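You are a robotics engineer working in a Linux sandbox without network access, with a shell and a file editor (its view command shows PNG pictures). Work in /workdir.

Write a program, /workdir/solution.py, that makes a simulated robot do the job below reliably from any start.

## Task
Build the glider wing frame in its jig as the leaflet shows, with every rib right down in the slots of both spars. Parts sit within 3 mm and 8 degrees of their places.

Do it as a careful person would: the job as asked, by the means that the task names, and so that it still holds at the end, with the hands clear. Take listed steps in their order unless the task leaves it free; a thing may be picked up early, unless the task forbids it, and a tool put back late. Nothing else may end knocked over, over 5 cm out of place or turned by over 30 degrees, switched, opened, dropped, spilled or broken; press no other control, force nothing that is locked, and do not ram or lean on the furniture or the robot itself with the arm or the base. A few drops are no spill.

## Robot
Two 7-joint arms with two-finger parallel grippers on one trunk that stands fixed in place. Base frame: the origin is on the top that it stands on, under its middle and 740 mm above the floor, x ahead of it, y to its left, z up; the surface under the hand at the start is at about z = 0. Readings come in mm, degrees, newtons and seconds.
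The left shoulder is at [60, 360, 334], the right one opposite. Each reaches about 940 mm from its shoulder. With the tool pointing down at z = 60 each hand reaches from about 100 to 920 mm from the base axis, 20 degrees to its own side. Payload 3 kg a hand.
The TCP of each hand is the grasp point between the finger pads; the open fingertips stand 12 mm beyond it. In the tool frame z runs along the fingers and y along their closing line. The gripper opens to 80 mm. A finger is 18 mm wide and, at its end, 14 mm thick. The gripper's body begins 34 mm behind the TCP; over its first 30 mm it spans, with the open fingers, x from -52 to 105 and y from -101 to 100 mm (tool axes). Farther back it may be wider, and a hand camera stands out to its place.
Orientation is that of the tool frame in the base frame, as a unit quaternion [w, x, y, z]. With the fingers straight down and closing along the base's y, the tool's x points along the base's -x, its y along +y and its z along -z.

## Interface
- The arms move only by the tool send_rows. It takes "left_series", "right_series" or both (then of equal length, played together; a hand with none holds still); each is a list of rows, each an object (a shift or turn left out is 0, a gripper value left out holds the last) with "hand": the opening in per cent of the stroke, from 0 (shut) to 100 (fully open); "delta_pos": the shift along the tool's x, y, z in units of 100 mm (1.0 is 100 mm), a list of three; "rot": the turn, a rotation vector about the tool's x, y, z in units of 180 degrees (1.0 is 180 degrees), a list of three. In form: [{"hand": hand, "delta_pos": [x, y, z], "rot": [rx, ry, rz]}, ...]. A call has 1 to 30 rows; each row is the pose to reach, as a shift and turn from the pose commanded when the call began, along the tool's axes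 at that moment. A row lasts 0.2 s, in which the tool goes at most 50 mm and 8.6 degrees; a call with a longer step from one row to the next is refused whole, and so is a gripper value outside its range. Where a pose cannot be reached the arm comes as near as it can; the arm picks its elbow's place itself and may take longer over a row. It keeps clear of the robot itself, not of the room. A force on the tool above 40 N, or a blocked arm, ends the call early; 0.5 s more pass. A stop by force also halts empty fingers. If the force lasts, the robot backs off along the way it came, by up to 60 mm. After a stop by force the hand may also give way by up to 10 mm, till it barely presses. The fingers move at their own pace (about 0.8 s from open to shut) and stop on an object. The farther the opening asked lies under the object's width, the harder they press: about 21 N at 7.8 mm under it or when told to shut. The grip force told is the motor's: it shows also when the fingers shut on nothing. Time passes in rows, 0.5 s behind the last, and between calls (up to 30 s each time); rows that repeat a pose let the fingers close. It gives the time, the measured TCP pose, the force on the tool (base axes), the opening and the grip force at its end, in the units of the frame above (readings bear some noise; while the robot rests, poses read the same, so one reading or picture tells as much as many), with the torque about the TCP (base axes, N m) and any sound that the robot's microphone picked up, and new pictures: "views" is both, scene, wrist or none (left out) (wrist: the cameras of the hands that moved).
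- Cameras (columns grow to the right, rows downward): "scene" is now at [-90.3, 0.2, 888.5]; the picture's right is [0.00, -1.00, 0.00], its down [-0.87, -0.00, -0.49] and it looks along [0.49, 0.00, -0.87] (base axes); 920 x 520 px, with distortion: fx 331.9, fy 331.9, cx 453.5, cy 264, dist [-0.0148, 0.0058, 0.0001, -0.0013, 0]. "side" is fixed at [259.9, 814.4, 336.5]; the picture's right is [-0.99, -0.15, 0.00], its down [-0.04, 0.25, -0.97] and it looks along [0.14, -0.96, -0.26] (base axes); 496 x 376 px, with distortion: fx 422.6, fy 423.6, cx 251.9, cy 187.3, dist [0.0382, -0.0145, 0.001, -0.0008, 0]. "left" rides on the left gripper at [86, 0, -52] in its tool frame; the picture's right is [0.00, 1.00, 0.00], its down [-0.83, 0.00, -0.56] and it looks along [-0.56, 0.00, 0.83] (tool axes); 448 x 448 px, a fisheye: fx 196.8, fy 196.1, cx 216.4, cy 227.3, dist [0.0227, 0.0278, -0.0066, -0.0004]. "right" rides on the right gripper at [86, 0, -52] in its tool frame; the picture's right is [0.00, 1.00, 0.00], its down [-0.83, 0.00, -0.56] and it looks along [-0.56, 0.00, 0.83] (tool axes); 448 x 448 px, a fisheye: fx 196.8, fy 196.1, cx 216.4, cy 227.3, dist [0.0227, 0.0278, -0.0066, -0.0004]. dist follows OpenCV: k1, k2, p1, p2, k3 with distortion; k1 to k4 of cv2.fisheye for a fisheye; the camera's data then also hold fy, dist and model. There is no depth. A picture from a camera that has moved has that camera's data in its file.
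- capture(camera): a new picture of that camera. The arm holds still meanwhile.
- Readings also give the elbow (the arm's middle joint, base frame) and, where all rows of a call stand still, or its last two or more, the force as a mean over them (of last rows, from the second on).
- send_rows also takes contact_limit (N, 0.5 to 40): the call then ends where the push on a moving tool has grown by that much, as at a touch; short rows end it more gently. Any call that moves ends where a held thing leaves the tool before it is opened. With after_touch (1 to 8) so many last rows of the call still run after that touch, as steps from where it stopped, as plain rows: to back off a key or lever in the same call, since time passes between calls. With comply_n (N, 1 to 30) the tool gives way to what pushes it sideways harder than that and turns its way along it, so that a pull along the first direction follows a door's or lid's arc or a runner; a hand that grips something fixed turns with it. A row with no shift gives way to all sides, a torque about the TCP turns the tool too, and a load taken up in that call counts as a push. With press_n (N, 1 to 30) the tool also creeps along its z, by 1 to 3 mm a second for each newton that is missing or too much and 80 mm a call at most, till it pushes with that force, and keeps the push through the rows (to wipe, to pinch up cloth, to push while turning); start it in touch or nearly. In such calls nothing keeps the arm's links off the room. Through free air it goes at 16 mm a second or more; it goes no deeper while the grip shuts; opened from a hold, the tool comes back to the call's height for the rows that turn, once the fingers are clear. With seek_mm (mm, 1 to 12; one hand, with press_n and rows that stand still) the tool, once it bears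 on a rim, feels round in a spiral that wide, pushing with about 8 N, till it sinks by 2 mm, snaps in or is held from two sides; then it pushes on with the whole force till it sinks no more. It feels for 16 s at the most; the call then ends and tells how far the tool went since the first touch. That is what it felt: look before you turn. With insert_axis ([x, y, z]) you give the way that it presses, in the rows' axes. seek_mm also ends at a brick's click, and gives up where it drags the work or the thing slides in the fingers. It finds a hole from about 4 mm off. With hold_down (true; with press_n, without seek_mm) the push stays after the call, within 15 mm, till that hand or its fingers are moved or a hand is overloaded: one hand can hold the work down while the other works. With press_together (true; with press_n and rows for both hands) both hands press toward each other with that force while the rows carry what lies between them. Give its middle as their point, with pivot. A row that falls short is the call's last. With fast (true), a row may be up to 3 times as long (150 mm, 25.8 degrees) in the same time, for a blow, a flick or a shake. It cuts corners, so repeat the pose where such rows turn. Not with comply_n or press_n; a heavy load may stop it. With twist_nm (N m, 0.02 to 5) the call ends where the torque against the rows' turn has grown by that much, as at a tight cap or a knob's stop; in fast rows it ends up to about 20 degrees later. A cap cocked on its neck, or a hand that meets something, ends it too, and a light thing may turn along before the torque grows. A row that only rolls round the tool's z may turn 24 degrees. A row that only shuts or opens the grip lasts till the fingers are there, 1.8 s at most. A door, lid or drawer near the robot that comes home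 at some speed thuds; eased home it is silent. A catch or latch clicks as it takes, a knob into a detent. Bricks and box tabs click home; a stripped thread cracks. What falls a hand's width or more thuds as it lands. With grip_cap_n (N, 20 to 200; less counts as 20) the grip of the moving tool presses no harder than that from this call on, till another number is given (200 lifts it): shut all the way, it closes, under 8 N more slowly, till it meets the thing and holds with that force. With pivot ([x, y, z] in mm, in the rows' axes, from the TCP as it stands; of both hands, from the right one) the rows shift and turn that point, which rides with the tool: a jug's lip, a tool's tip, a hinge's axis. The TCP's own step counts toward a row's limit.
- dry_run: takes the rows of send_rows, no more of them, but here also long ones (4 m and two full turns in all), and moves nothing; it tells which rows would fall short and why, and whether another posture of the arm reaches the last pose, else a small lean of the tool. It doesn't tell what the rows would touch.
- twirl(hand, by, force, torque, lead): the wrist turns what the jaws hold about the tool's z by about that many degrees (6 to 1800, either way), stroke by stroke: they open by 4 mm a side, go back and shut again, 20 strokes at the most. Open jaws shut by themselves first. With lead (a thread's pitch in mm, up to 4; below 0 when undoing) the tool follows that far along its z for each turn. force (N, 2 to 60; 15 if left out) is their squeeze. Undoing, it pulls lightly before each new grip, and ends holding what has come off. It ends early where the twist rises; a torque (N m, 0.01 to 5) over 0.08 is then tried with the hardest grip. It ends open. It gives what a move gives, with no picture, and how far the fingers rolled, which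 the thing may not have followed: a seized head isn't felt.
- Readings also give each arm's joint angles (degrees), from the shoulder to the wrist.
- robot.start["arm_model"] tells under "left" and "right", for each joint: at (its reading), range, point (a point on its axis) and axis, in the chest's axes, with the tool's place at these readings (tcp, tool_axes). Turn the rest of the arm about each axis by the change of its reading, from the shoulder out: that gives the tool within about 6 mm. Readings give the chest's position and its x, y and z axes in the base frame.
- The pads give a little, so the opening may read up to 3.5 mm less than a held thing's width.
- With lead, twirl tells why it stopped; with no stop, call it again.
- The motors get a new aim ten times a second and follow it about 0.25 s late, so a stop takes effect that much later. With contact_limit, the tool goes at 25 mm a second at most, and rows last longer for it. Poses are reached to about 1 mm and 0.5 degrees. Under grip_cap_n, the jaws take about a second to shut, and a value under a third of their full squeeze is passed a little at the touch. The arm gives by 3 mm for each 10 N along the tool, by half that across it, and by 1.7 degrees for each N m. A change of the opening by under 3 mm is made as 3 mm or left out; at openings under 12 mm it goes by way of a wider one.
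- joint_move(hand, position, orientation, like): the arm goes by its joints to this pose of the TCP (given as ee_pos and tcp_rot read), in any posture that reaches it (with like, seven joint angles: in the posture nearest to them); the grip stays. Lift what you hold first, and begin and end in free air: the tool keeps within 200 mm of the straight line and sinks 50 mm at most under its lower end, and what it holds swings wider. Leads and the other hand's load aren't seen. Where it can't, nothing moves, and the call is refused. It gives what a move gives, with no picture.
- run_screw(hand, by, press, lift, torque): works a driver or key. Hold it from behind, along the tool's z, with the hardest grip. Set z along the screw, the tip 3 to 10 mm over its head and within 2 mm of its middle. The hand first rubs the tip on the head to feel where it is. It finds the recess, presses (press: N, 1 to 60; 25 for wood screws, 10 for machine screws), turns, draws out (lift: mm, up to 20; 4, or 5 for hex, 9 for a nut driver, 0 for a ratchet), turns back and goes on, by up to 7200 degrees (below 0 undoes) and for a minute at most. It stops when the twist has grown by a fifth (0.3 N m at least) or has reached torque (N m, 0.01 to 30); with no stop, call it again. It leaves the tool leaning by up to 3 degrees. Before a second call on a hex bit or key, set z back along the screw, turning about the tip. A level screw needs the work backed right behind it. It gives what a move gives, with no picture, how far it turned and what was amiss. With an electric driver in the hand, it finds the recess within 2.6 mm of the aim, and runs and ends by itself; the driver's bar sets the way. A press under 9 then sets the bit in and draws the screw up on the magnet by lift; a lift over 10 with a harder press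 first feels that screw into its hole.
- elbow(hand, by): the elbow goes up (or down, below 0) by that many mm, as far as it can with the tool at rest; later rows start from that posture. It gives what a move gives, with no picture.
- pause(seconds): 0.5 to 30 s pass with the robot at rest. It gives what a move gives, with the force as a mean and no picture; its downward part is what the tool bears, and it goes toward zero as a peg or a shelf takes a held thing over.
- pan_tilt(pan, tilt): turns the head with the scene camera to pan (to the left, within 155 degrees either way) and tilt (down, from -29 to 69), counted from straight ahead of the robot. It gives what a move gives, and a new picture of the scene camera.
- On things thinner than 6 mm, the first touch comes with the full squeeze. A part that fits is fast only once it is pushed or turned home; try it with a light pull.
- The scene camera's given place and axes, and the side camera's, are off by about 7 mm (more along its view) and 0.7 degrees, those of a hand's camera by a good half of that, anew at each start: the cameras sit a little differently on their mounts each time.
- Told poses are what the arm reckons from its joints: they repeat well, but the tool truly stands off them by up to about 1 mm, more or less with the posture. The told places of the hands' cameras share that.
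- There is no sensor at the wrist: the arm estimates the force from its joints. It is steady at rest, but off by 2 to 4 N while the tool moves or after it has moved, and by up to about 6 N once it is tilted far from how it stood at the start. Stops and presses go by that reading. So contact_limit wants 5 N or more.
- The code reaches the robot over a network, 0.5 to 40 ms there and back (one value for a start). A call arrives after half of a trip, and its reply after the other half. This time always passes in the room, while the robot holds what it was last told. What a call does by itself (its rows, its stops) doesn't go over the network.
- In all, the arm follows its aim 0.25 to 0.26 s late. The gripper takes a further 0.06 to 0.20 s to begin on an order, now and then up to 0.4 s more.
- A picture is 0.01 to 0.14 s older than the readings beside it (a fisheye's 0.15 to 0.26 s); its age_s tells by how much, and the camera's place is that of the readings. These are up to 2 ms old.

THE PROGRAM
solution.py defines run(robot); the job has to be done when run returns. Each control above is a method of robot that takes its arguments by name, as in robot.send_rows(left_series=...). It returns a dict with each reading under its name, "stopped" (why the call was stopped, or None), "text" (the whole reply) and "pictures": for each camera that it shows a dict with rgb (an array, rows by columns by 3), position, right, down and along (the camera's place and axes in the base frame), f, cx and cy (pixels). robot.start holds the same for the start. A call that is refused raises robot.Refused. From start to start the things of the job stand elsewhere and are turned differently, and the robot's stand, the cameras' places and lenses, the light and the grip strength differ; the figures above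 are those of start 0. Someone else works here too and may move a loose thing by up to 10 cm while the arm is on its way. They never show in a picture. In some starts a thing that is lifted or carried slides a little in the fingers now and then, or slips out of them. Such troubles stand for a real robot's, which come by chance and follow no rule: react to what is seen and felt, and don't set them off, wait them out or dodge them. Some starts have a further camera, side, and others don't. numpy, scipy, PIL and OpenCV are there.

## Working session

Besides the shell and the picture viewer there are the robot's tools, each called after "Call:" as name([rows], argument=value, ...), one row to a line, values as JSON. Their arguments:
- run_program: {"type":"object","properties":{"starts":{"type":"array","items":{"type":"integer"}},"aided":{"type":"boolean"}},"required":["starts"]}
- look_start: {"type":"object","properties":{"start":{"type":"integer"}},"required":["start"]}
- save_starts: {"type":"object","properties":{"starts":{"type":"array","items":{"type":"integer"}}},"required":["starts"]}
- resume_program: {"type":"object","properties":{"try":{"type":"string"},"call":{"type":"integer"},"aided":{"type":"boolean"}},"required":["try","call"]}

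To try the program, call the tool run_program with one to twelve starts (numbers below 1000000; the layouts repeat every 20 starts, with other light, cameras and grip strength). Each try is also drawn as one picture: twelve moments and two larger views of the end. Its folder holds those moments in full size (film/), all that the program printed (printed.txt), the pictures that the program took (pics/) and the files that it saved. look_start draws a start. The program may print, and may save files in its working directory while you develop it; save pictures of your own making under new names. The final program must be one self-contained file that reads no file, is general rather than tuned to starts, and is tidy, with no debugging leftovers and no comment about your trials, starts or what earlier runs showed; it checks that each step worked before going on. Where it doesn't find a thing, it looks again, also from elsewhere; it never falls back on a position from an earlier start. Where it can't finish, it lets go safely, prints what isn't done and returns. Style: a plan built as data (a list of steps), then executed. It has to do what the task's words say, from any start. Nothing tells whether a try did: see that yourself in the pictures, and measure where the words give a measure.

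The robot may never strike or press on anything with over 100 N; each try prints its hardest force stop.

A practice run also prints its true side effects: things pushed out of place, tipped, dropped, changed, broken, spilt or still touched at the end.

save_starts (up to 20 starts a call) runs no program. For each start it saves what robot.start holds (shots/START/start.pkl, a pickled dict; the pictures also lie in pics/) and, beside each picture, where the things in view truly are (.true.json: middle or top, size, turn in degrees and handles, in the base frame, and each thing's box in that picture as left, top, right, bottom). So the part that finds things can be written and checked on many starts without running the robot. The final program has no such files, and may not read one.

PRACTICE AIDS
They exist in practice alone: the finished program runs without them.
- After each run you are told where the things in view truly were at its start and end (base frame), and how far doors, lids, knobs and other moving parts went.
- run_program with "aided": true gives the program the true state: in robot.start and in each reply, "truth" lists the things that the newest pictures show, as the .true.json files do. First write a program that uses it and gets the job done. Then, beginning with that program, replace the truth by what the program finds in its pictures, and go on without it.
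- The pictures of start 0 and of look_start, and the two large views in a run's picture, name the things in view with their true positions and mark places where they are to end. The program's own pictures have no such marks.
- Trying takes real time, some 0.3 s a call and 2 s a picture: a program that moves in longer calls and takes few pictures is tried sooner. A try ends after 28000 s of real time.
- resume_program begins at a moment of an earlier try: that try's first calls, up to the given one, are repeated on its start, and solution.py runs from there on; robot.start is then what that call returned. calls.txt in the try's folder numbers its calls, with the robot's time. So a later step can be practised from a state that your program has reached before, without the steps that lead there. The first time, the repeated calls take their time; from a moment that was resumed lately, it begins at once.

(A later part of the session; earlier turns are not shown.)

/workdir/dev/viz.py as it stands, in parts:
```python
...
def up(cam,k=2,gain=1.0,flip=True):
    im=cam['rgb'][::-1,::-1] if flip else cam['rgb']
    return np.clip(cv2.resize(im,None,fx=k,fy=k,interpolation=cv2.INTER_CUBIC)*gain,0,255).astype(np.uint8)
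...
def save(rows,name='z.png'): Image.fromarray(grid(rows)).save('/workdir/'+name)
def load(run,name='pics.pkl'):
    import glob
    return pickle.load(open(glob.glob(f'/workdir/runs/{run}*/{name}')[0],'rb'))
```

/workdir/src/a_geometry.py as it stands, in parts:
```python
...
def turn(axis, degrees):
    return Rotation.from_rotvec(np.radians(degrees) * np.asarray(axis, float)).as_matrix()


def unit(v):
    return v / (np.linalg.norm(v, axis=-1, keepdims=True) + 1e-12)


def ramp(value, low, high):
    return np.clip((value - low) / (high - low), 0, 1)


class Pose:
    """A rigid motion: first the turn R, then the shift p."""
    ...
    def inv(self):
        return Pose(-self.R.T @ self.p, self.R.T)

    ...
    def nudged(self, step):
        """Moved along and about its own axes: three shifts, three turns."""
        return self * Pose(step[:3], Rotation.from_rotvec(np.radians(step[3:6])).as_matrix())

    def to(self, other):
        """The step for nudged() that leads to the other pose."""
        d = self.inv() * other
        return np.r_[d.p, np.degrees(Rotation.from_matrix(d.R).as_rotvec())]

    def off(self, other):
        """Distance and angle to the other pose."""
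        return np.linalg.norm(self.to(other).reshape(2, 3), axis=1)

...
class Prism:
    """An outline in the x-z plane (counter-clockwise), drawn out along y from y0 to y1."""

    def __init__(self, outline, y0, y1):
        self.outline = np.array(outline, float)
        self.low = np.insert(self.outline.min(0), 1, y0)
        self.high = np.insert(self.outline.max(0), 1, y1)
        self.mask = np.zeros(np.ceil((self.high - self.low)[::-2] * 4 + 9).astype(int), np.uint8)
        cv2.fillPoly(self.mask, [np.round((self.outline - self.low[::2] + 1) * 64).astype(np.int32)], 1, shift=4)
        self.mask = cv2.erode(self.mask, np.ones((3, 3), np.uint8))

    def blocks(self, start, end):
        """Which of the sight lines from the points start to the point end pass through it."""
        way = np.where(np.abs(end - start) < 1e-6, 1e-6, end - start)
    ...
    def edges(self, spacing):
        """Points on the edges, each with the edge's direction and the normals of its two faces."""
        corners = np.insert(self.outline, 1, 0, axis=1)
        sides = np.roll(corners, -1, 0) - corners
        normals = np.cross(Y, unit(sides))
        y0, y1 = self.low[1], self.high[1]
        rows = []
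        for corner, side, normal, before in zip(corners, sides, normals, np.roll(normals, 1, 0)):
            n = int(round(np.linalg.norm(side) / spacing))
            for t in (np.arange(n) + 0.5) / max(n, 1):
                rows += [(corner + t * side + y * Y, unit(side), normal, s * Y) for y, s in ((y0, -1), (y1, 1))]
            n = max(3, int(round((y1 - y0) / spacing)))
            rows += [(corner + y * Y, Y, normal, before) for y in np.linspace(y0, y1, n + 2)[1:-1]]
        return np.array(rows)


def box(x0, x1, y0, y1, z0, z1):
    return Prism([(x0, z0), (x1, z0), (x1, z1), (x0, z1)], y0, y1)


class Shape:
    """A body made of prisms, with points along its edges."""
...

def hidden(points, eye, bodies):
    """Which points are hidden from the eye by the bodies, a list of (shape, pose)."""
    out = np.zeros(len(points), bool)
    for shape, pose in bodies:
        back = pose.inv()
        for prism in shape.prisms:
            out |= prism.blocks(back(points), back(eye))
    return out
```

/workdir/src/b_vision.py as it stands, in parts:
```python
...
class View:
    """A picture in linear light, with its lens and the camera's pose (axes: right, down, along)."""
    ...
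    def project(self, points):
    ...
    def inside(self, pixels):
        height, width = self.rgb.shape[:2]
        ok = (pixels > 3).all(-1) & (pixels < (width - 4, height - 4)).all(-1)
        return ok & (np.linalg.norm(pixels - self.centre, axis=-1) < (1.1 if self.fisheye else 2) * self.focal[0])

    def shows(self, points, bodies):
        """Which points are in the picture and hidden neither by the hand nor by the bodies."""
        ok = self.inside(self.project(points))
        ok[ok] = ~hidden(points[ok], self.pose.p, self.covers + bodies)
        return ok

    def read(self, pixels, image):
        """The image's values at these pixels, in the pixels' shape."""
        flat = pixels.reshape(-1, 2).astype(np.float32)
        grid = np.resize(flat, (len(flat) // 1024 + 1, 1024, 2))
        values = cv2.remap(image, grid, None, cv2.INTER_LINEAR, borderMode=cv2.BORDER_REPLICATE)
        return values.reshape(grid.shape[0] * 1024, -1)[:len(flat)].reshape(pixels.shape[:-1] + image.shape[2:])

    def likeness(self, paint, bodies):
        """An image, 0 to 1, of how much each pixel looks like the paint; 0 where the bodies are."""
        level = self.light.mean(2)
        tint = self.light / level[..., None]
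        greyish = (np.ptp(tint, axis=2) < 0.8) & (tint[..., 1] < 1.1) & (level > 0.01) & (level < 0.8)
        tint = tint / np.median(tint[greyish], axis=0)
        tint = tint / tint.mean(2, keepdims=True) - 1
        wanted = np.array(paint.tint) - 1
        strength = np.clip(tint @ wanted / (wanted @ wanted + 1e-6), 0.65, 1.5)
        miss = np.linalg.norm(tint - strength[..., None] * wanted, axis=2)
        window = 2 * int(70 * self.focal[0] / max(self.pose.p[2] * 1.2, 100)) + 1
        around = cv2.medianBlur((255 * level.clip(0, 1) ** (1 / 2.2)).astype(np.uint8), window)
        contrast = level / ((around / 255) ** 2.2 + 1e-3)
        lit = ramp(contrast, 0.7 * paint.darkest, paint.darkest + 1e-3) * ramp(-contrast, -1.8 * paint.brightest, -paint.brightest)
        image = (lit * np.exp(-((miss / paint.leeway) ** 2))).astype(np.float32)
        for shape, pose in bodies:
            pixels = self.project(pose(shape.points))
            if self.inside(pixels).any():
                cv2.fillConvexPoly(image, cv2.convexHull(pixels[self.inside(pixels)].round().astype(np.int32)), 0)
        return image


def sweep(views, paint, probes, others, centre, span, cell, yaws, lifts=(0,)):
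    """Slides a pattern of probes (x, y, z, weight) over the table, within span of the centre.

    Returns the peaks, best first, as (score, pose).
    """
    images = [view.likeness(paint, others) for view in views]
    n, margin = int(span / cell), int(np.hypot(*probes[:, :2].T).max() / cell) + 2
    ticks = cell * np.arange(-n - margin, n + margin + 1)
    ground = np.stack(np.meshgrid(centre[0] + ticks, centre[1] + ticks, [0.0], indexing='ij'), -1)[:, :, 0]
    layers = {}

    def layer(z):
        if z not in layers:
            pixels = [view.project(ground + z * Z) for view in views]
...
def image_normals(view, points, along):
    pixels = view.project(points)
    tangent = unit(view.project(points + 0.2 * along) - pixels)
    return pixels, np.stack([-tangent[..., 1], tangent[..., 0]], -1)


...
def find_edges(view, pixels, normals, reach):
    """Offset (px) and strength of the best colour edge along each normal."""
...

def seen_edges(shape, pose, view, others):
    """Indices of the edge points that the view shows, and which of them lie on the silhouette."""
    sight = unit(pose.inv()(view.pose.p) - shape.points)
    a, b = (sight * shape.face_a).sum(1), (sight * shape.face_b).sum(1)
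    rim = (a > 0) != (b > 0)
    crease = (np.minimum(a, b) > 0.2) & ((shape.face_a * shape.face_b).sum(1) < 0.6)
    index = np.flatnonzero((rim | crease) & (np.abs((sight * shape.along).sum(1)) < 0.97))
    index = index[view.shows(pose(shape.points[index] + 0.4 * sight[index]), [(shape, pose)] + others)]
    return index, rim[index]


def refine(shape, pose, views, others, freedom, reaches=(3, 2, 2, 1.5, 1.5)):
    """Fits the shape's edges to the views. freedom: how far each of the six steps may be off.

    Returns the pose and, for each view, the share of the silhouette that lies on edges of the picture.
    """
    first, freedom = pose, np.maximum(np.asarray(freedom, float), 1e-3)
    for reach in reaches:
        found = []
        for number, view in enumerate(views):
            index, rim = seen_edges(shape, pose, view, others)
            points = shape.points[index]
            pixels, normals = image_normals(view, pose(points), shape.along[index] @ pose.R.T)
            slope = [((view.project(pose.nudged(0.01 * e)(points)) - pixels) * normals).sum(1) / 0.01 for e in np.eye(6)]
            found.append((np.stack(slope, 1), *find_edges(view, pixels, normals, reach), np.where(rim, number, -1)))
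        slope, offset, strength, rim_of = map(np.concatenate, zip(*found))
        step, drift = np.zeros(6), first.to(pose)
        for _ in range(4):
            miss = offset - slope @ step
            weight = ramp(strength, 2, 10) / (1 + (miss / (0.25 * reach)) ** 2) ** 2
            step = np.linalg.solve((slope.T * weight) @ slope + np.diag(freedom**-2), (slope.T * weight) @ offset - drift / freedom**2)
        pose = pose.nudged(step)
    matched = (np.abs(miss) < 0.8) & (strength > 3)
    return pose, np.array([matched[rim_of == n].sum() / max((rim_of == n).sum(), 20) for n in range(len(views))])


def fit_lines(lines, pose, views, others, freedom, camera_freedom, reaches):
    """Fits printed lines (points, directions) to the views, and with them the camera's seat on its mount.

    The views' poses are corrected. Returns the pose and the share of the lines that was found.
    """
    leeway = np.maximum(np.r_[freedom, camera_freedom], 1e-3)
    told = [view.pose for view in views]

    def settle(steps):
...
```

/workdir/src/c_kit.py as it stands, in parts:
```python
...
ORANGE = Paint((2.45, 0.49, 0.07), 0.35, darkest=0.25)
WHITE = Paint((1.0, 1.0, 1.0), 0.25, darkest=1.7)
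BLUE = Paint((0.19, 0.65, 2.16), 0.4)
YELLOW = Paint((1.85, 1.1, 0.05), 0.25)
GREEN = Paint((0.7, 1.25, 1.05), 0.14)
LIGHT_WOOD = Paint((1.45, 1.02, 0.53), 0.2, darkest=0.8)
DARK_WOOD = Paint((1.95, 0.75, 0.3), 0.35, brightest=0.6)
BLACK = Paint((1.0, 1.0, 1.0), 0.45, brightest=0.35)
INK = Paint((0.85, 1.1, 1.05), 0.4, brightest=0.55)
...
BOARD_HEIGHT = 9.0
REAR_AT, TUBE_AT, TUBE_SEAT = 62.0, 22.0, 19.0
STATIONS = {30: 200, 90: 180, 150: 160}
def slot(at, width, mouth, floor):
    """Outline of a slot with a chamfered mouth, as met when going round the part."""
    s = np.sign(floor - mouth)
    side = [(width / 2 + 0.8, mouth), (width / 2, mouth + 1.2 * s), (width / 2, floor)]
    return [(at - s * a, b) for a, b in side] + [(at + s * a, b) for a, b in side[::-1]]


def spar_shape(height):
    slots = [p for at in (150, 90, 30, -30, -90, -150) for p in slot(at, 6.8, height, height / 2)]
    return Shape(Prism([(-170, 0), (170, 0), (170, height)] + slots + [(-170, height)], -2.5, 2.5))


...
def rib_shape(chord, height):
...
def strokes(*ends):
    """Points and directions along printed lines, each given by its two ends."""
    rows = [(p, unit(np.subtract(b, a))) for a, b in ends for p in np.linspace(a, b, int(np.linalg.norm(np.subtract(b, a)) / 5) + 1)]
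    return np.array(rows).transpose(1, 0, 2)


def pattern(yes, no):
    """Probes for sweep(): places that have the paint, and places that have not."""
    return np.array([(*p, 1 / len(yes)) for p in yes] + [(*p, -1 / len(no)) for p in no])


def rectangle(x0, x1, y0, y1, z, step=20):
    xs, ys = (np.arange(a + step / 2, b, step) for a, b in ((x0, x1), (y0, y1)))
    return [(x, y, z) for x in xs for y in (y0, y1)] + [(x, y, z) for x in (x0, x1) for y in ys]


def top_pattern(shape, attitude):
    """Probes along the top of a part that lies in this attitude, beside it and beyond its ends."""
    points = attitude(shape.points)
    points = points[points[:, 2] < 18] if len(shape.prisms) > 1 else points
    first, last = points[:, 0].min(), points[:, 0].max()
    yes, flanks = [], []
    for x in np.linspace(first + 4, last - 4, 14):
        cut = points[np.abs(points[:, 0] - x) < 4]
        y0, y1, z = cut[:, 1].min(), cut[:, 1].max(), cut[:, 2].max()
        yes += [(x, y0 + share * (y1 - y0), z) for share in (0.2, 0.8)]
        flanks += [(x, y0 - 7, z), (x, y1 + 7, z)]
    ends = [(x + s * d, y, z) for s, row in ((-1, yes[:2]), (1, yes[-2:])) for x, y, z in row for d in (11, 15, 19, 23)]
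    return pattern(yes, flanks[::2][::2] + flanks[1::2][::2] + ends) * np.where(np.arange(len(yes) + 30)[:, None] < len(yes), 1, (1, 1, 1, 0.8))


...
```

View /workdir/z.png

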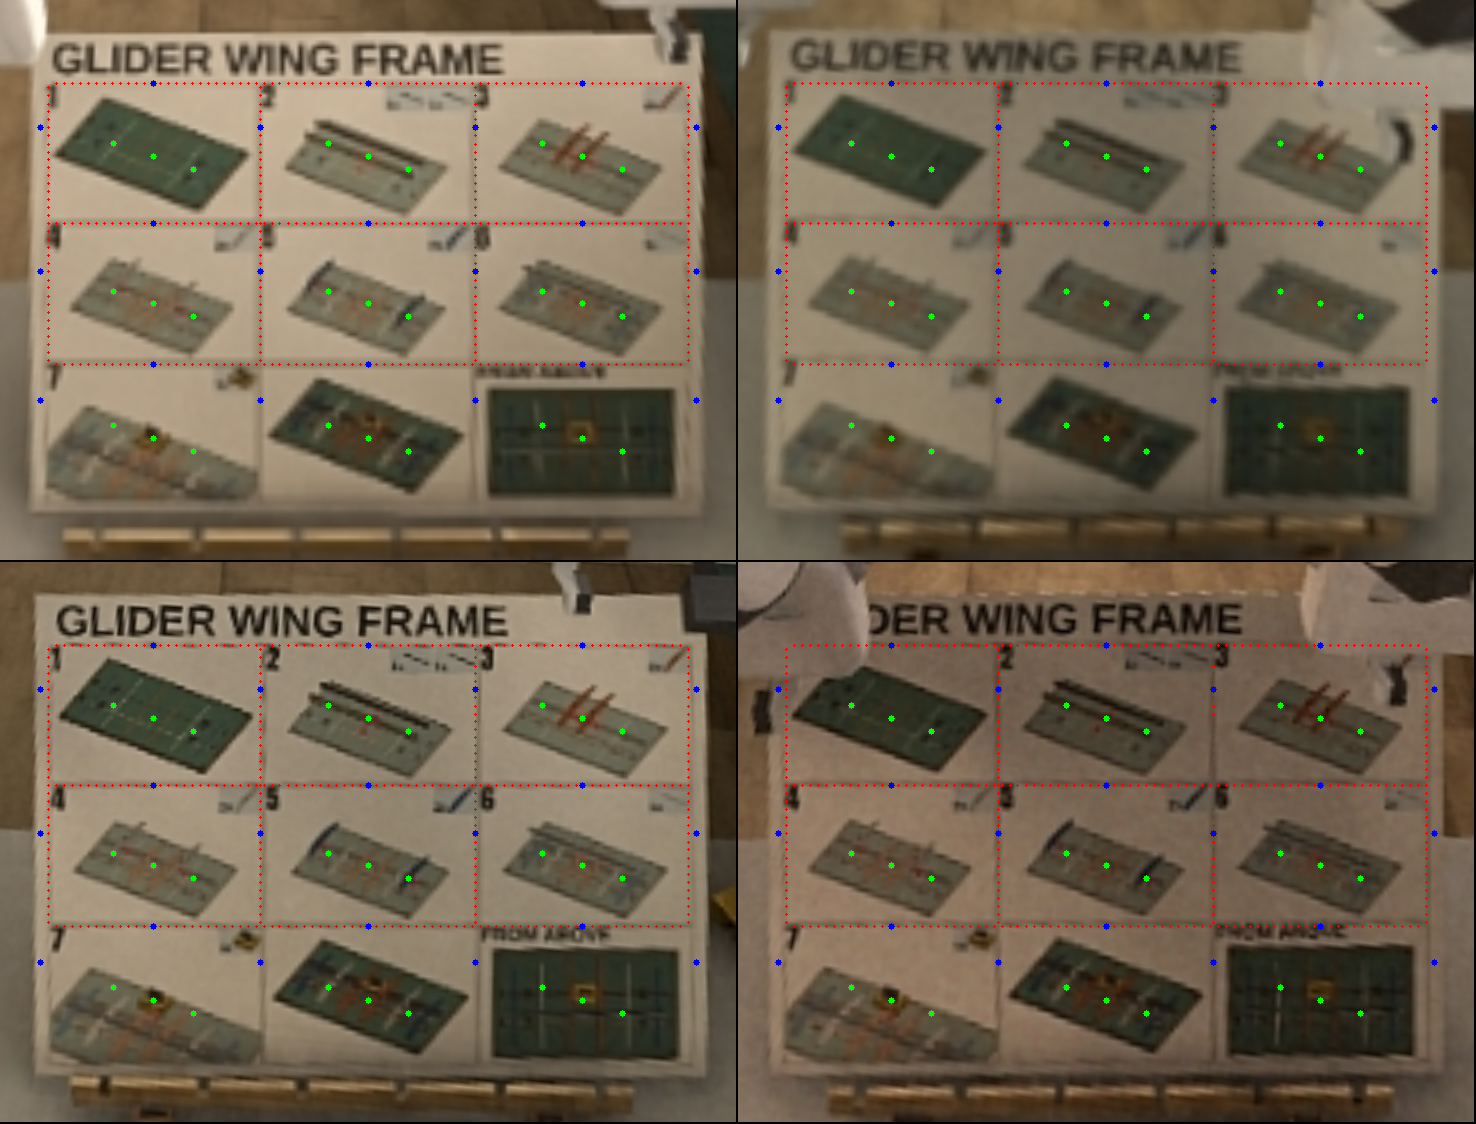

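```bash
cd /workdir; python - <<'E'
import re
p='src/a_geometry.py'; s=open(p).read()
s=s.replace('''    """An outline in the x-z plane (counter-clockwise), drawn out along y from y0 to y1."""

    def __init__(self, outline, y0, y1):
        self.outline = np.array(outline, float)
''','''    """An outline in its frame's x-z plane (counter-clockwise), drawn out along y from y0 to y1."""

    def __init__(self, outline, y0, y1, frame=Pose()):
        self.outline, self.frame = np.array(outline, float), frame
''')
s=s.replace('''        return np.array(rows)


def box(x0, x1, y0, y1, z0, z1):
    return Prism([(x0, z0), (x1, z0), (x1, z1), (x0, z1)], y0, y1)
''','''        rows = np.array(rows) @ self.frame.R.T
        rows[:, 0] += self.frame.p
        return rows


def box(x0, x1, y0, y1, z0, z1, frame=Pose()):
    return Prism([(x0, z0), (x1, z0), (x1, z1), (x0, z1)], y0, y1, frame)
''')
i=s.index('def hidden(')
s=s[:i]+'''def joined(bodies):
    """One shape made of the bodies, a list of (shape, pose)."""
    return Shape(*[Prism(p.outline, p.low[1], p.high[1], pose * p.frame) for shape, pose in bodies for p in shape.prisms])


def hidden(points, eye, bodies):
    """Which points are hidden from the eye by the bodies."""
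    out = np.zeros(len(points), bool)
    for shape, pose in bodies:
        for prism in shape.prisms:
            back = (pose * prism.frame).inv()
            out |= prism.blocks(back(points), back(eye))
    return out


def clearance(points, bodies):
    """The least distance from the points to boxes round the bodies; below 0 where they overlap."""
    least = np.inf
    for shape, pose in bodies:
        for prism in shape.prisms:
            local = (pose * prism.frame).inv()(points)
            beyond = np.maximum(prism.low - local, local - prism.high)
            least = min(least, (np.linalg.norm(beyond.clip(0), axis=1) + beyond.max(1).clip(None, 0)).min())
    return least


def between(start, end, pace, turn_pace):
    """Evenly spaced poses from start (left out) to end, at most pace and turn_pace apart."""
    step = start.to(end)
    count = int(np.ceil(max(*(start.off(end) / (pace, turn_pace)), 1)))
    return [start.nudged(step * (n + 1) / count) for n in range(count)]


'''
open(p,'w').write(s)

p='src/b_vision.py'; s=open(p).read()
i=s.index('def seen_edges('); j=s.index('def fit_lines(')
s=s[:i]+'''def seen_edges(shape, pose, view, others):
    """The shape's edge points that the view shows.

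    Returns their pixels, their outward normals, how far each of the six steps moves them along these,
    and which of them lie on the silhouette.
    """
    sight = unit(pose.inv()(view.pose.p) - shape.points)
    a, b = (sight * shape.face_a).sum(1), (sight * shape.face_b).sum(1)
    rim = (a > 0) != (b > 0)
    crease = (np.minimum(a, b) > 0.2) & ((shape.face_a * shape.face_b).sum(1) < 0.6)
    index = np.flatnonzero((rim | crease) & (np.abs((sight * shape.along).sum(1)) < 0.97))
    index = index[view.shows(pose(shape.points[index] + 0.4 * sight[index]), [(shape, pose)] + others)]
    points = shape.points[index]
    pixels, normals = image_normals(view, pose(points), shape.along[index] @ pose.R.T)
    outward = view.project(pose(points + 0.1 * (shape.face_a + shape.face_b)[index])) - pixels
    normals[(normals * outward).sum(1) < 0] *= -1
    slope = [((view.project(pose.nudged(0.01 * e)(points)) - pixels) * normals).sum(1) / 0.01 for e in np.eye(6)]
    return pixels, normals, np.stack(slope, 1), rim[index]


def align(shape, paint, pose, views, others, spans):
    """Tries a grid of steps, up to spans either way, for the silhouette that best encloses the paint."""
    steps = np.array(list(itertools.product(*[np.linspace(-span, span, 13 if span else 1) for span in spans])), np.float32)
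    score = -1e-3 * np.linalg.norm(steps, axis=1)
    for view in views:
        pixels, normals, slope, rim = seen_edges(shape, pose, view, others)
        offsets = np.arange(-42.0, 43.0)
        painted = view.read(pixels[rim, None] + normals[rim, None] * offsets[:, None], view.likeness(paint, []))
        contrast = gaussian_filter1d(painted[:, :-4] - painted[:, 4:], 1, axis=1)
        for row, moves in zip(contrast, slope[rim]):
            score += np.interp(steps @ moves, offsets[2:-2], row) / max(rim.sum(), 50)
    return pose.nudged(steps[score.argmax()])


def refine(shape, pose, views, others, freedom, reaches=(3, 2, 2, 1.5, 1.5)):
    """Fits the shape's edges to the views. freedom: how far each of the six steps may be off.

    Returns the pose and the least share of the silhouette that a view shows on an edge.
    """
    first, freedom = pose, np.maximum(np.asarray(freedom, float), 1e-3)
    for reach in reaches:
        found = []
        for number, view in enumerate(views):
            pixels, normals, slope, rim = seen_edges(shape, pose, view, others)
            found.append((slope, *find_edges(view, pixels, normals, reach), np.where(rim, number, -1)))
        slope, offset, strength, rim_of = map(np.concatenate, zip(*found))
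        step, drift = np.zeros(6), first.to(pose)
        for _ in range(4):
            miss = offset - slope @ step
            weight = ramp(strength, 2, 10) / (1 + (miss / (0.25 * reach)) ** 2) ** 2
            step = np.linalg.solve((slope.T * weight) @ slope + np.diag(freedom**-2), (slope.T * weight) @ offset - drift / freedom**2)
        pose = pose.nudged(step)
    matched = (np.abs(miss) < 0.8) & (strength > 3)
    return pose, min(matched[rim_of == n].sum() / max((rim_of == n).sum(), 20) for n in range(len(views)))


'''+s[j:]
s=s.replace("images = [view.likeness(paint, others) for view in views]","images = [view.likeness(paint, view.covers + others) for view in views]")
s=s.replace('''            pixels = self.project(pose(shape.points))
            if self.inside(pixels).any():
                cv2.fillConvexPoly(image, cv2.convexHull(pixels[self.inside(pixels)].round().astype(np.int32)), 0)
''','''            pixels = self.project(pose(shape.points))
            if self.inside(pixels).any():
                cv2.fillConvexPoly(image, cv2.convexHull(pixels.round().astype(np.int32)), 0)
''')
open(p,'w').write(s)
E
cd dev; cat > t4.py <<'E'
from viz import *
for run in ('005','028','023'):
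    P=load(run)
    for k,c in list(P.items())[:8]:
        if 'tcp' in c: print(run,k,(c['R'].T@(c['position']-c['tcp'])).round(2), np.degrees(Rot.from_matrix(c['R'].T@np.array([c['right'],c['down'],c['along']]).T).as_rotvec()).round(2), c.get('errs'))
P=load('023'); print(P.keys())
save([[up(P[k],1.3) for k in ('s0','s1','s2')],[up(P[k],1.3) for k in ('s3','s4','s5')]])
E
python t4.py
```

```text
005 calL0 [ 85.51   1.28 -52.42] [-26.72 -26.85  87.03] None
005 calL1 [ 85.71   1.12 -52.33] [-26.81 -26.75  87.04] None
005 calL2 [ 87.73   0.57 -52.22] [-26.81 -26.86  86.94] None
005 calL3 [ 8.527e+01 -5.000e-02 -5.223e+01] [-26.8  -26.82  87.05] None
005 calL4 [ 86.96   1.28 -51.93] [-26.71 -26.81  87.03] None
005 calL5 [ 85.8    1.15 -52.52] [-26.69 -26.83  86.98] None
005 calL6 [ 85.74   1.19 -52.19] [-26.72 -26.81  86.97] None
005 clampA [ 87.39   0.86 -52.47] [-26.85 -26.78  87.12] None
028 lf0 [ 88.    0.8 -51.7] [-26.8 -26.8  87. ] (array([0.12, 0.06, 0.24]), array([ 0.42,  0.06, -0.36]))
028 lf1 [ 88.    0.8 -51.7] [-26.8  -26.82  87.01] (array([0.12, 0.3 , 0.12]), array([-0.28,  0.3 , -0.28]))
028 lf2 [ 87.9   0.6 -51.6] [-26.83 -26.79  87.  ] (array([ 0.12,  0.06, -0.12]), array([-0.28,  0.26, -0.32]))
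028 lf3 [ 87.42   0.83 -51.62] [-26.64 -26.81  87.07] (array([0.36, 0.12, 0.12]), array([ 0.16, -0.08,  0.12]))
028 rack0 [ 87.69   0.7  -51.49] [-26.77 -26.8   86.97] (array([ 0.18,  0.06, -0.3 ]), array([-0.12, -0.04, -0.1 ]))
028 rack1 [ 87.53  -0.86 -51.4 ] [-26.82 -26.87  87.06] (array([-0.18, -0.06, -0.06]), array([-0.18,  0.04, -0.16]))
028 rack2 [ 87.59   1.2  -51.55] [-26.79 -26.78  87.  ] (array([ 0.  ,  0.24, -0.18]), array([-0.2 , -0.16, -0.28]))
023 s0 [ 87.99   0.88 -51.88] [-26.75 -26.78  87.02] (array([ 0.6 ,  0.18, -0.18]), array([ 0.1 ,  0.28, -0.48]))
023 s1 [ 87.41   0.81 -51.4 ] [-26.76 -26.82  87.  ] (array([ 0.06,  0.24, -0.06]), array([-0.04,  0.24,  0.04]))
023 s2 [ 87.39   0.63 -52.25] [-26.84 -26.75  87.06] (array([-0.6 ,  0.36,  0.48]), array([ 0.2 ,  0.06, -0.52]))
023 s3 [ 87.5    0.64 -52.64] [-26.77 -26.76  86.94] (array([-6.00000000e-02,  4.20000000e-01,  1.42108547e-14]), array([-6.00000000e-02,  2.00000000e-02,  1.42108547e-14]))
023 s4 [ 87.54  -0.7  -52.13] [-26.82 -26.79  86.98] (array([-0.24,  0.24, -0.06]), array([-0.24, -0.06, -0.26]))
023 s5 [ 87.55  -1.28 -52.18] [-26.78 -26.82  87.01] (array([ 0.3 , -0.3 , -0.18]), array([ 0.3 , -0.3 , -0.18]))
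dict_keys(['s0', 's1', 's2', 's3', 's4', 's5'])
```

View /workdir/z.png

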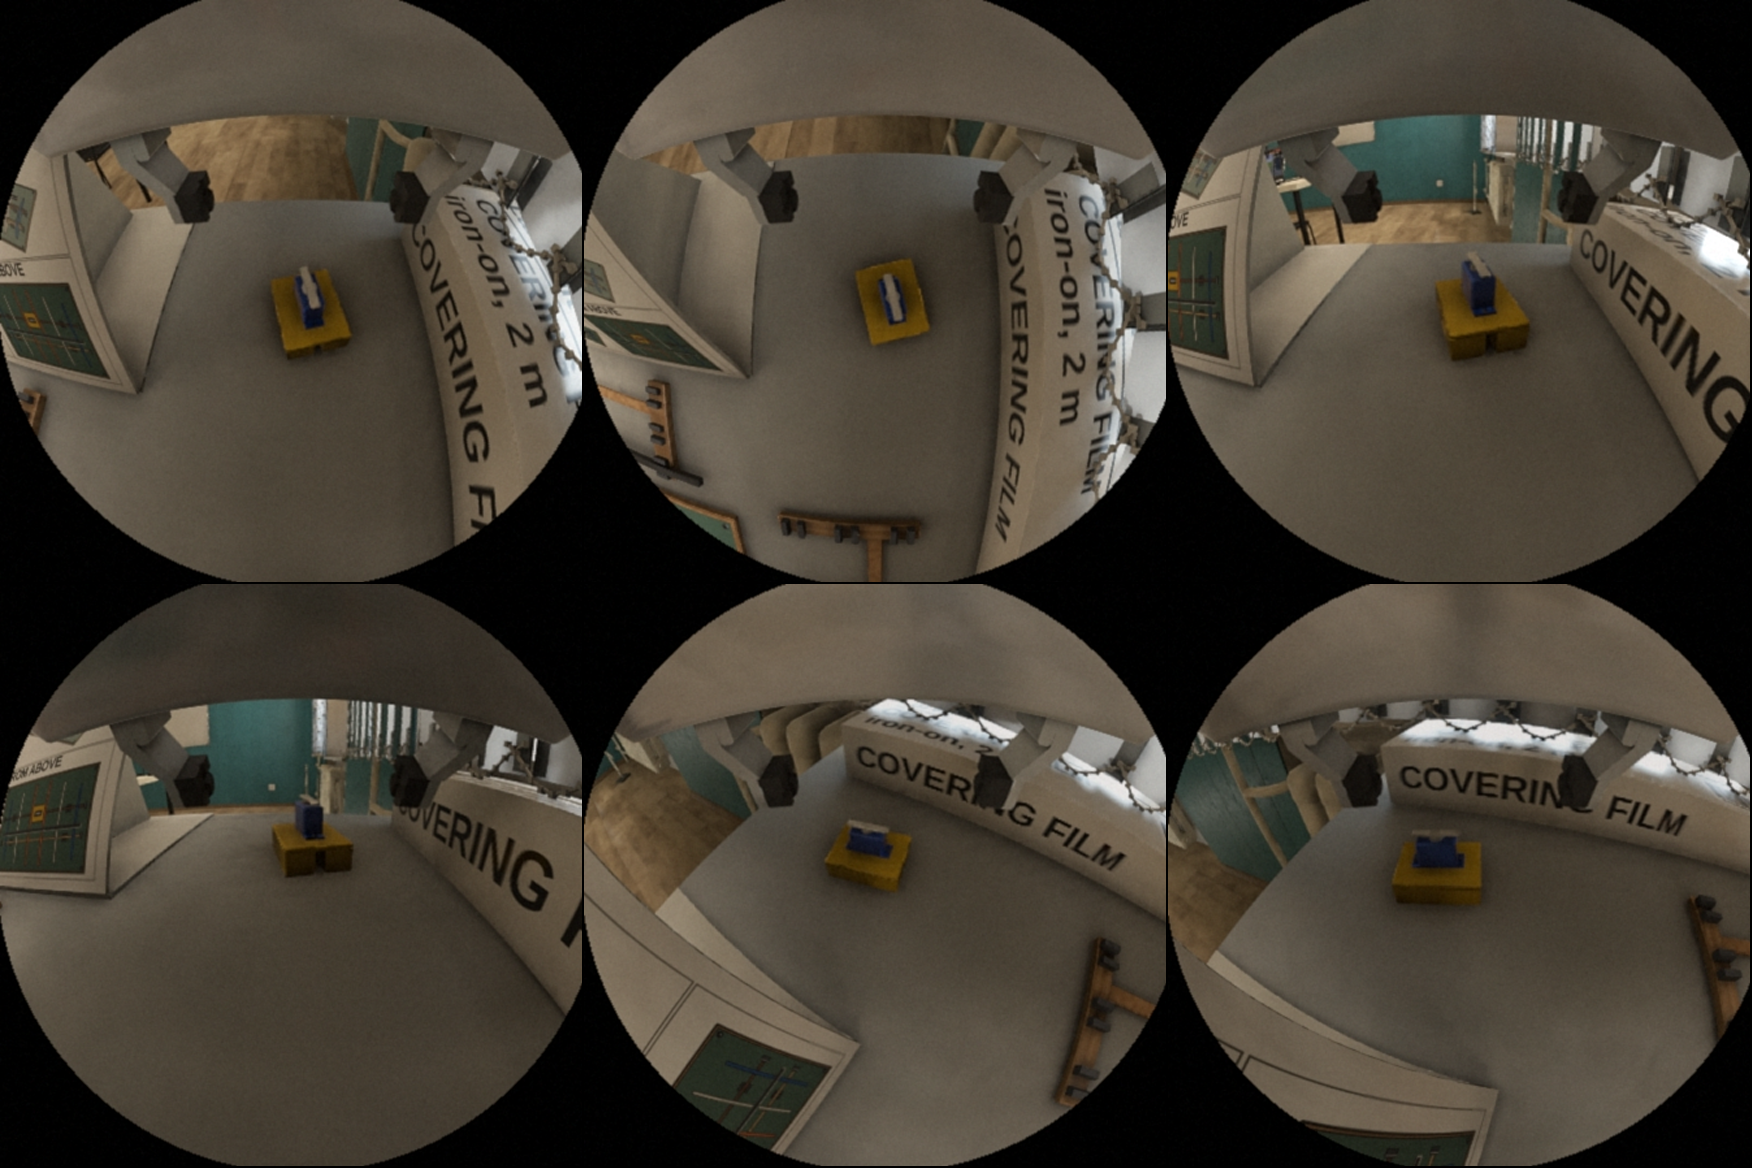

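```bash
cd /workdir; python - <<'E'
p='src/c_kit.py'; s=open(p).read()
i=s.index('def top_pattern(')
s=s[:i]+'''def top_pattern(shape):
    """Probes along the top of an upright part, beside it and beyond its ends."""
    x, y, z = shape.points.T
    ridge = [(at, z[np.abs(x - at) < 4].max()) for at in np.linspace(x.min() + 4, x.max() - 4, 14)]
    beyond = [(at + s * d, top) for s, (at, top) in ((-1, ridge[0]), (1, ridge[-1])) for d in (11, 15, 19, 23)]

    def pairs(places, apart):
        return [(at, s * apart, top) for at, top in places for s in (-1, 1)]

    return pattern(pairs(ridge, 0.6 * y.max()), pairs(ridge[::2], y.max() + 7) + pairs(beyond, 0.6 * y.max()))


def borders(panels, scale):
    """Points along the borders of the leaflet's panels, drawn to this scale about their middles."""
    corners = np.array(panels, float)
    corners = scale * corners + (1 - scale) * corners.mean(1, keepdims=True)
    points = np.concatenate([corners + t * (np.roll(corners, 1, 1) - corners) for t in (0.2, 0.5, 0.8)])
    return SHEET(np.insert(points.reshape(-1, 2), 2, 0, axis=1))


JIG_SHAPE = Shape(box(-73, 153, -193, 193, -BOARD_HEIGHT, 0), spacing=20)
JIG_PATTERN = pattern(rectangle(-63, 143, -183, 183, 0, 40) + [(x, y, 0) for x in (-10, 10, 23, 52, 72, 85) for y in (-60, 0, 60)],
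                      rectangle(-73, 153, -193, 193, 0, 40) + [(x, y, 0) for x in (0, REAR_AT) for y in range(-160, 161, 40)])
JIG_LINES = strokes(*[((a, s * y, 0), (b, s * y, 0)) for y, chord in STATIONS.items() for s in (-1, 1)
                      for a, b in ((5 - 0.3 * chord, -8), (8, 54), (70, 0.7 * chord - 5))],
                    *[((x, a, 0), (x, b, 0)) for x in (0, REAR_AT) for a, b in ((-82, -38), (-22, 22), (38, 82))])

# Beyond the racks the hands stay above the height of a carton, and they never leave the bench sideways.
KEEP_OUT = Shape(*[box(-900, 900, *sorted((s * near, s * 1500)), -100, top) for s in (-1, 1) for near, top in ((415, 52), (475, 1500))],
                 spacing=1000)

# The leaflet's frame: the origin is on the table, under the middle of the sheet's foot; x points away from the reader.
SHEET = Pose((0, 0, 6), turn(Y, -60))
LEAFLET_SHAPE = Shape(box(0, 300, -210, 210, -120, 0, SHEET), box(0, 193, -210, 210, 0, 4), spacing=20)
DARK_PANELS = [[(223, 196), (260, 167), (224, 75), (188, 103)], [(48, 62), (84, 31), (48, -61), (12, -30)],
               [(77, -75), (77, -192), (10, -192), (10, -75)]]
LEAFLET_PATTERN = pattern(borders(DARK_PANELS, 0.85), borders(DARK_PANELS, 1.15))


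@dataclass(eq=False)
class Kind:
    """A kind of part. Its frame: x along it, y across it, z up from its underside."""
    name: str
    paint: Paint
    shape: Shape
    count: int
    width: float
    grip: float
    openings: tuple
    eye: tuple
    reversible: bool = True

    def __post_init__(self):
        self.painted = Shape(self.shape.prisms[0])
        self.pattern = top_pattern(self.painted)
        self.bounds = self.painted.points.min(0), self.painted.points.max(0)


def rib(name, paint, chord, height):
    return Kind(name, paint, rib_shape(chord, height), 2, 6, 30, (20,), (30, 75, 140), reversible=False)


ACROSS = Pose(R=turn(Z, 90))
SADDLE_SHAPE = Shape(Prism([(-20, 0)] + slot(0, 5.8, 0, 14) + [(20, 0), (20, 17), (-20, 17)], -26, 26, ACROSS),
                     box(-11.5, 11.5, -6, 6, 17, 35), box(-16, 16, -6, 6, 17, 19), box(-14, 14, -2.5, 2.5, 38, 40))

MAIN_SPAR = Kind('main spar', LIGHT_WOOD, spar_shape(20), 1, 5, 20, (22, 27), (-90, 80, 150))
REAR_SPAR = Kind('rear spar', DARK_WOOD, spar_shape(14), 1, 5, 14, (22, 16), (-90, 80, 150))
ORANGE_RIB = rib('orange rib', ORANGE, 200, 31)
WHITE_RIB = rib('white rib', WHITE, 180, 29)
BLUE_RIB = rib('blue rib', BLUE, 160, 27)
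TUBE = Kind('carbon tube', BLACK, Shape(box(-170, 170, -4, 4, 0, 8)), 1, 8, 15, (18, 14), (-130, 70, 140))
SADDLE = Kind('servo saddle', YELLOW, SADDLE_SHAPE, 1, 12, 34, (36,), (-50, 50, 140))
KINDS = [MAIN_SPAR, REAR_SPAR, ORANGE_RIB, WHITE_RIB, BLUE_RIB, TUBE, SADDLE]


'''
open(p,'w').write(s)
E
cd dev; cat > t_find.py <<'E'
import sys,pickle,json,time,mk
exec(mk.src('c'))
np.set_printoptions(suppress=True,precision=2,linewidth=200)
for i in map(int,sys.argv[1:]):
    s=pickle.load(open(f'/workdir/shots/{i}/start.pkl','rb')); v=View(s['pictures']['scene']); t=time.time()
    T={t['name']:t for t in json.load(open(f'/workdir/shots/{i}/pics/000_scene.true.json'))['things']}; Y0=T['main spar']['centre'][1]
    pk=sweep([v],GREEN,JIG_PATTERN,[],(450,0),400,3,np.arange(0,360,1.5),(9,))
    jig,sh=fit_lines(JIG_LINES,pk[0][1],[v],[],(5,5,0,0,0,2),[0]*6,(3,2))
    v.pose=Pose((255,Y0,9))*jig.inv()*v.pose
    _,sh2=fit_lines(JIG_LINES,Pose((255,Y0,9)),[v],[],[0]*6,[7,7,10,.5,.5,.5],(2,2))
    o='%d jig %.2f %.2f'%(i,pk[0][0],max(a for a,b in pk if abs(b.yaw)>90) if any(abs(b.yaw)>90 for a,b in pk) else 0)+str(jig.to(pk[0][1])[[0,1,5]].round())+'%.2f %.2f'%(sh,sh2)
    J=(JIG_SHAPE,Pose((255,Y0,9)))
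    pk=sweep([v],INK,LEAFLET_PATTERN,[J],(550,0),300,2,np.arange(-45,46,1)); lf=pk[0][1]
    tr=np.array(T['leaflet']['centre'])-[96.5,0,133]
    print(o,' leaflet %.2f %.2f'%(pk[0][0],pk[1][0]),(lf.p-tr)[:2].round(),round(lf.yaw-T['leaflet']['yaw']-90,1),'%.1fs'%(time.time()-t))
    if len(sys.argv)>8: continue
    for k in KINDS:
        pk=sweep([v],k.paint,k.pattern,[(LEAFLET_SHAPE,lf)],(450,Y0),430,3,np.arange(0,180 if k.reversible else 360,1.5),(8 if k is not SADDLE else 0,))
        print('  ',k.name,' '.join('%.2f(%d,%d,%d)'%(a,b.p[0],b.p[1]-Y0,b.yaw) for a,b in pk[:5]),'%.1fs'%(time.time()-t))
E
python t_find.py $(seq 0 19); python t_find.py 0 1 2
```

```text
0 jig 0.63 0.45[-0.  2. -0.]0.97 1.00  leaflet 0.72 0.31 [ 2. -1.] 1.0 2.0s
1 jig 0.80 0.55[1. 1. 0.]0.97 1.00  leaflet 0.76 0.37 [0. 3.] 0.0 2.0s
2 jig 0.66 0.46[ 1. -1.  0.]1.00 1.00  leaflet 0.72 0.32 [2. 1.] 0.0 1.9s
3 jig 0.66 0.46[-0. -1.  0.]1.00 1.00  leaflet 0.56 0.31 [2. 4.] 0.0 2.0s
4 jig 0.86 0.55[ 0. -1.  1.]1.00 1.00  leaflet 0.80 0.38 [ 2. -2.] 0.0 2.0s
5 jig 0.83 0.56[ 1.  2. -0.]1.00 1.00  leaflet 0.77 0.32 [ 0. -1.] 0.0 2.1s
6 jig 0.89 0.58[-0.  1. -0.]0.96 1.00  leaflet 0.82 0.40 [2. 1.] 0.0 1.9s
7 jig 0.81 0.50[-2.  1. -0.]0.83 1.00  leaflet 0.75 0.35 [ 4. -1.] 0.0 2.0s
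8 jig 0.85 0.57[-1. -1. -0.]1.00 1.00  leaflet 0.76 0.37 [2. 0.] 0.0 2.0s
9 jig 0.63 0.43[-1. -2.  0.]1.00 1.00  leaflet 0.59 0.35 [ 4. -1.] 1.0 1.9s
10 jig 0.64 0.44[ 1.  4. -1.]0.68 1.00  leaflet 0.67 0.37 [ 4. -2.] -1.0 1.9s
11 jig 0.70 0.47[-1.  1. -0.]1.00 1.00  leaflet 0.74 0.36 [4. 0.] 0.0 1.8s
12 jig 0.69 0.46[ 1.  1. -0.]1.00 1.00  leaflet 0.75 0.37 [4. 0.] 1.0 1.9s
13 jig 0.60 0.44[ 1. -0.  0.]0.78 1.00  leaflet 0.71 0.31 [ 4. -1.] 1.0 2.0s
14 jig 0.87 0.59[-1.  1. -0.]1.00 1.00  leaflet 0.69 0.37 [ 2. -3.] 1.0 1.9s
15 jig 0.89 0.56[ 1. -1. -0.]1.00 1.00  leaflet 0.75 0.37 [ 4. -1.] 1.0 2.0s
16 jig 0.79 0.52[-1.  0. -0.]1.00 1.00  leaflet 0.73 0.37 [4. 1.] 0.0 2.0s
17 jig 0.77 0.49[-0. -0. -0.]1.00 1.00  leaflet 0.77 0.40 [2. 0.] 1.0 1.9s
18 jig 0.87 0.52[ 0.  2. -0.]1.00 1.00  leaflet 0.81 0.39 [2. 2.] 0.0 2.0s
19 jig 0.73 0.44[ 0. -1.  1.]1.00 1.00  leaflet 0.69 0.35 [2. 0.] 1.0 2.0s
0 jig 0.63 0.45[-0.  2. -0.]0.97 1.00  leaflet 0.72 0.31 [ 2. -1.] 1.0 2.0s
   main spar 0.69(522,0,89) 0.58(741,384,106) 0.58(792,381,72) 0.57(789,426,135) 0.56(816,387,159) 2.3s
   rear spar 0.67(483,0,89) 0.48(483,48,91) 0.47(486,-39,87) 0.46(516,6,89) 0.44(483,72,91) 2.6s
   orange rib 0.75(333,297,1) 0.74(420,294,177) 0.73(399,297,178) 0.73(333,-342,-1) 0.67(402,-339,-177) 3.1s
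   white rib 0.81(396,252,177) 0.81(333,252,1) 0.76(345,-255,1) 0.71(324,-255,-1) 0.70(405,-252,-175) 3.5s
   blue rib 0.84(333,339,3) 0.83(333,-297,-1) 0.79(390,339,177) 0.77(387,-294,-177) 0.18(219,-336,21) 4.0s
   carbon tube 0.83(447,3,89) 0.49(447,51,89) 0.48(447,102,89) 0.47(447,-72,89) 0.36(24,84,178) 4.3s
   servo saddle 0.74(600,-336,169) 0.63(813,-312,3) 0.62(765,-297,175) 0.44(507,102,79) 0.35(507,-126,87) 4.5s
1 jig 0.80 0.55[1. 1. 0.]0.97 1.00  leaflet 0.76 0.37 [0. 3.] 0.0 2.1s
   main spar 0.75(522,0,89) 0.60(522,-24,89) 0.57(177,15,89) 0.55(177,39,89) 0.52(177,-33,91) 2.3s
   rear spar 0.64(483,-3,89) 0.54(483,45,91) 0.53(516,-6,89) 0.49(483,-45,87) 0.47(390,-339,1) 2.6s
   orange rib 0.81(333,-339,-1) 0.79(324,297,1) 0.76(402,297,178) 0.75(417,294,175) 0.75(399,-336,-177) 3.1s
   white rib 0.77(336,255,1) 0.74(396,252,177) 0.70(339,-255,1) 0.66(408,-249,-174) 0.62(435,-246,-171) 3.6s
   blue rib 0.88(333,-294,-3) 0.85(333,342,1) 0.82(387,-294,-177) 0.81(405,-291,-174) 0.79(384,339,177) 4.0s
   carbon tube 0.75(423,-12,89) 0.55(423,36,91) 0.53(480,405,178) 0.51(507,405,0) 0.50(525,408,0) 4.3s
   servo saddle 0.72(630,-273,133) 0.39(507,-111,81) 0.38(507,-48,100) 0.37(507,54,81) 0.36(507,126,92) 4.5s
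2 jig 0.66 0.46[ 1. -1.  0.]1.00 1.00  leaflet 0.72 0.32 [2. 1.] 0.0 2.0s
   main spar 0.78(519,0,88) 0.69(177,3,89) 0.68(174,27,89) 0.59(177,-21,91) 0.58(177,48,88) 2.3s
   rear spar 0.69(483,0,89) 0.51(483,45,91) 0.46(444,-336,0) 0.46(390,-336,1) 0.45(288,-342,3) 2.5s
   orange rib 0.78(333,297,1) 0.76(402,297,178) 0.71(330,-339,-1) 0.65(399,-336,-177) 0.63(420,-333,-175) 3.0s
   white rib 0.89(333,255,1) 0.82(411,252,177) 0.81(393,252,177) 0.74(333,-252,-1) 0.68(405,-249,-174) 3.5s
   blue rib 0.85(333,342,1) 0.79(333,-294,-1) 0.76(378,342,178) 0.74(402,-291,-174) 0.72(384,-294,-177) 4.0s
   carbon tube 0.77(447,0,89) 0.56(477,402,177) 0.46(834,-384,177) 0.42(852,-363,165) 0.42(447,102,88) 4.2s
   servo saddle 0.81(567,-339,49) 0.50(510,-108,105) 0.49(771,-288,159) 0.49(507,102,78) 0.48(798,-291,3) 4.4s
```

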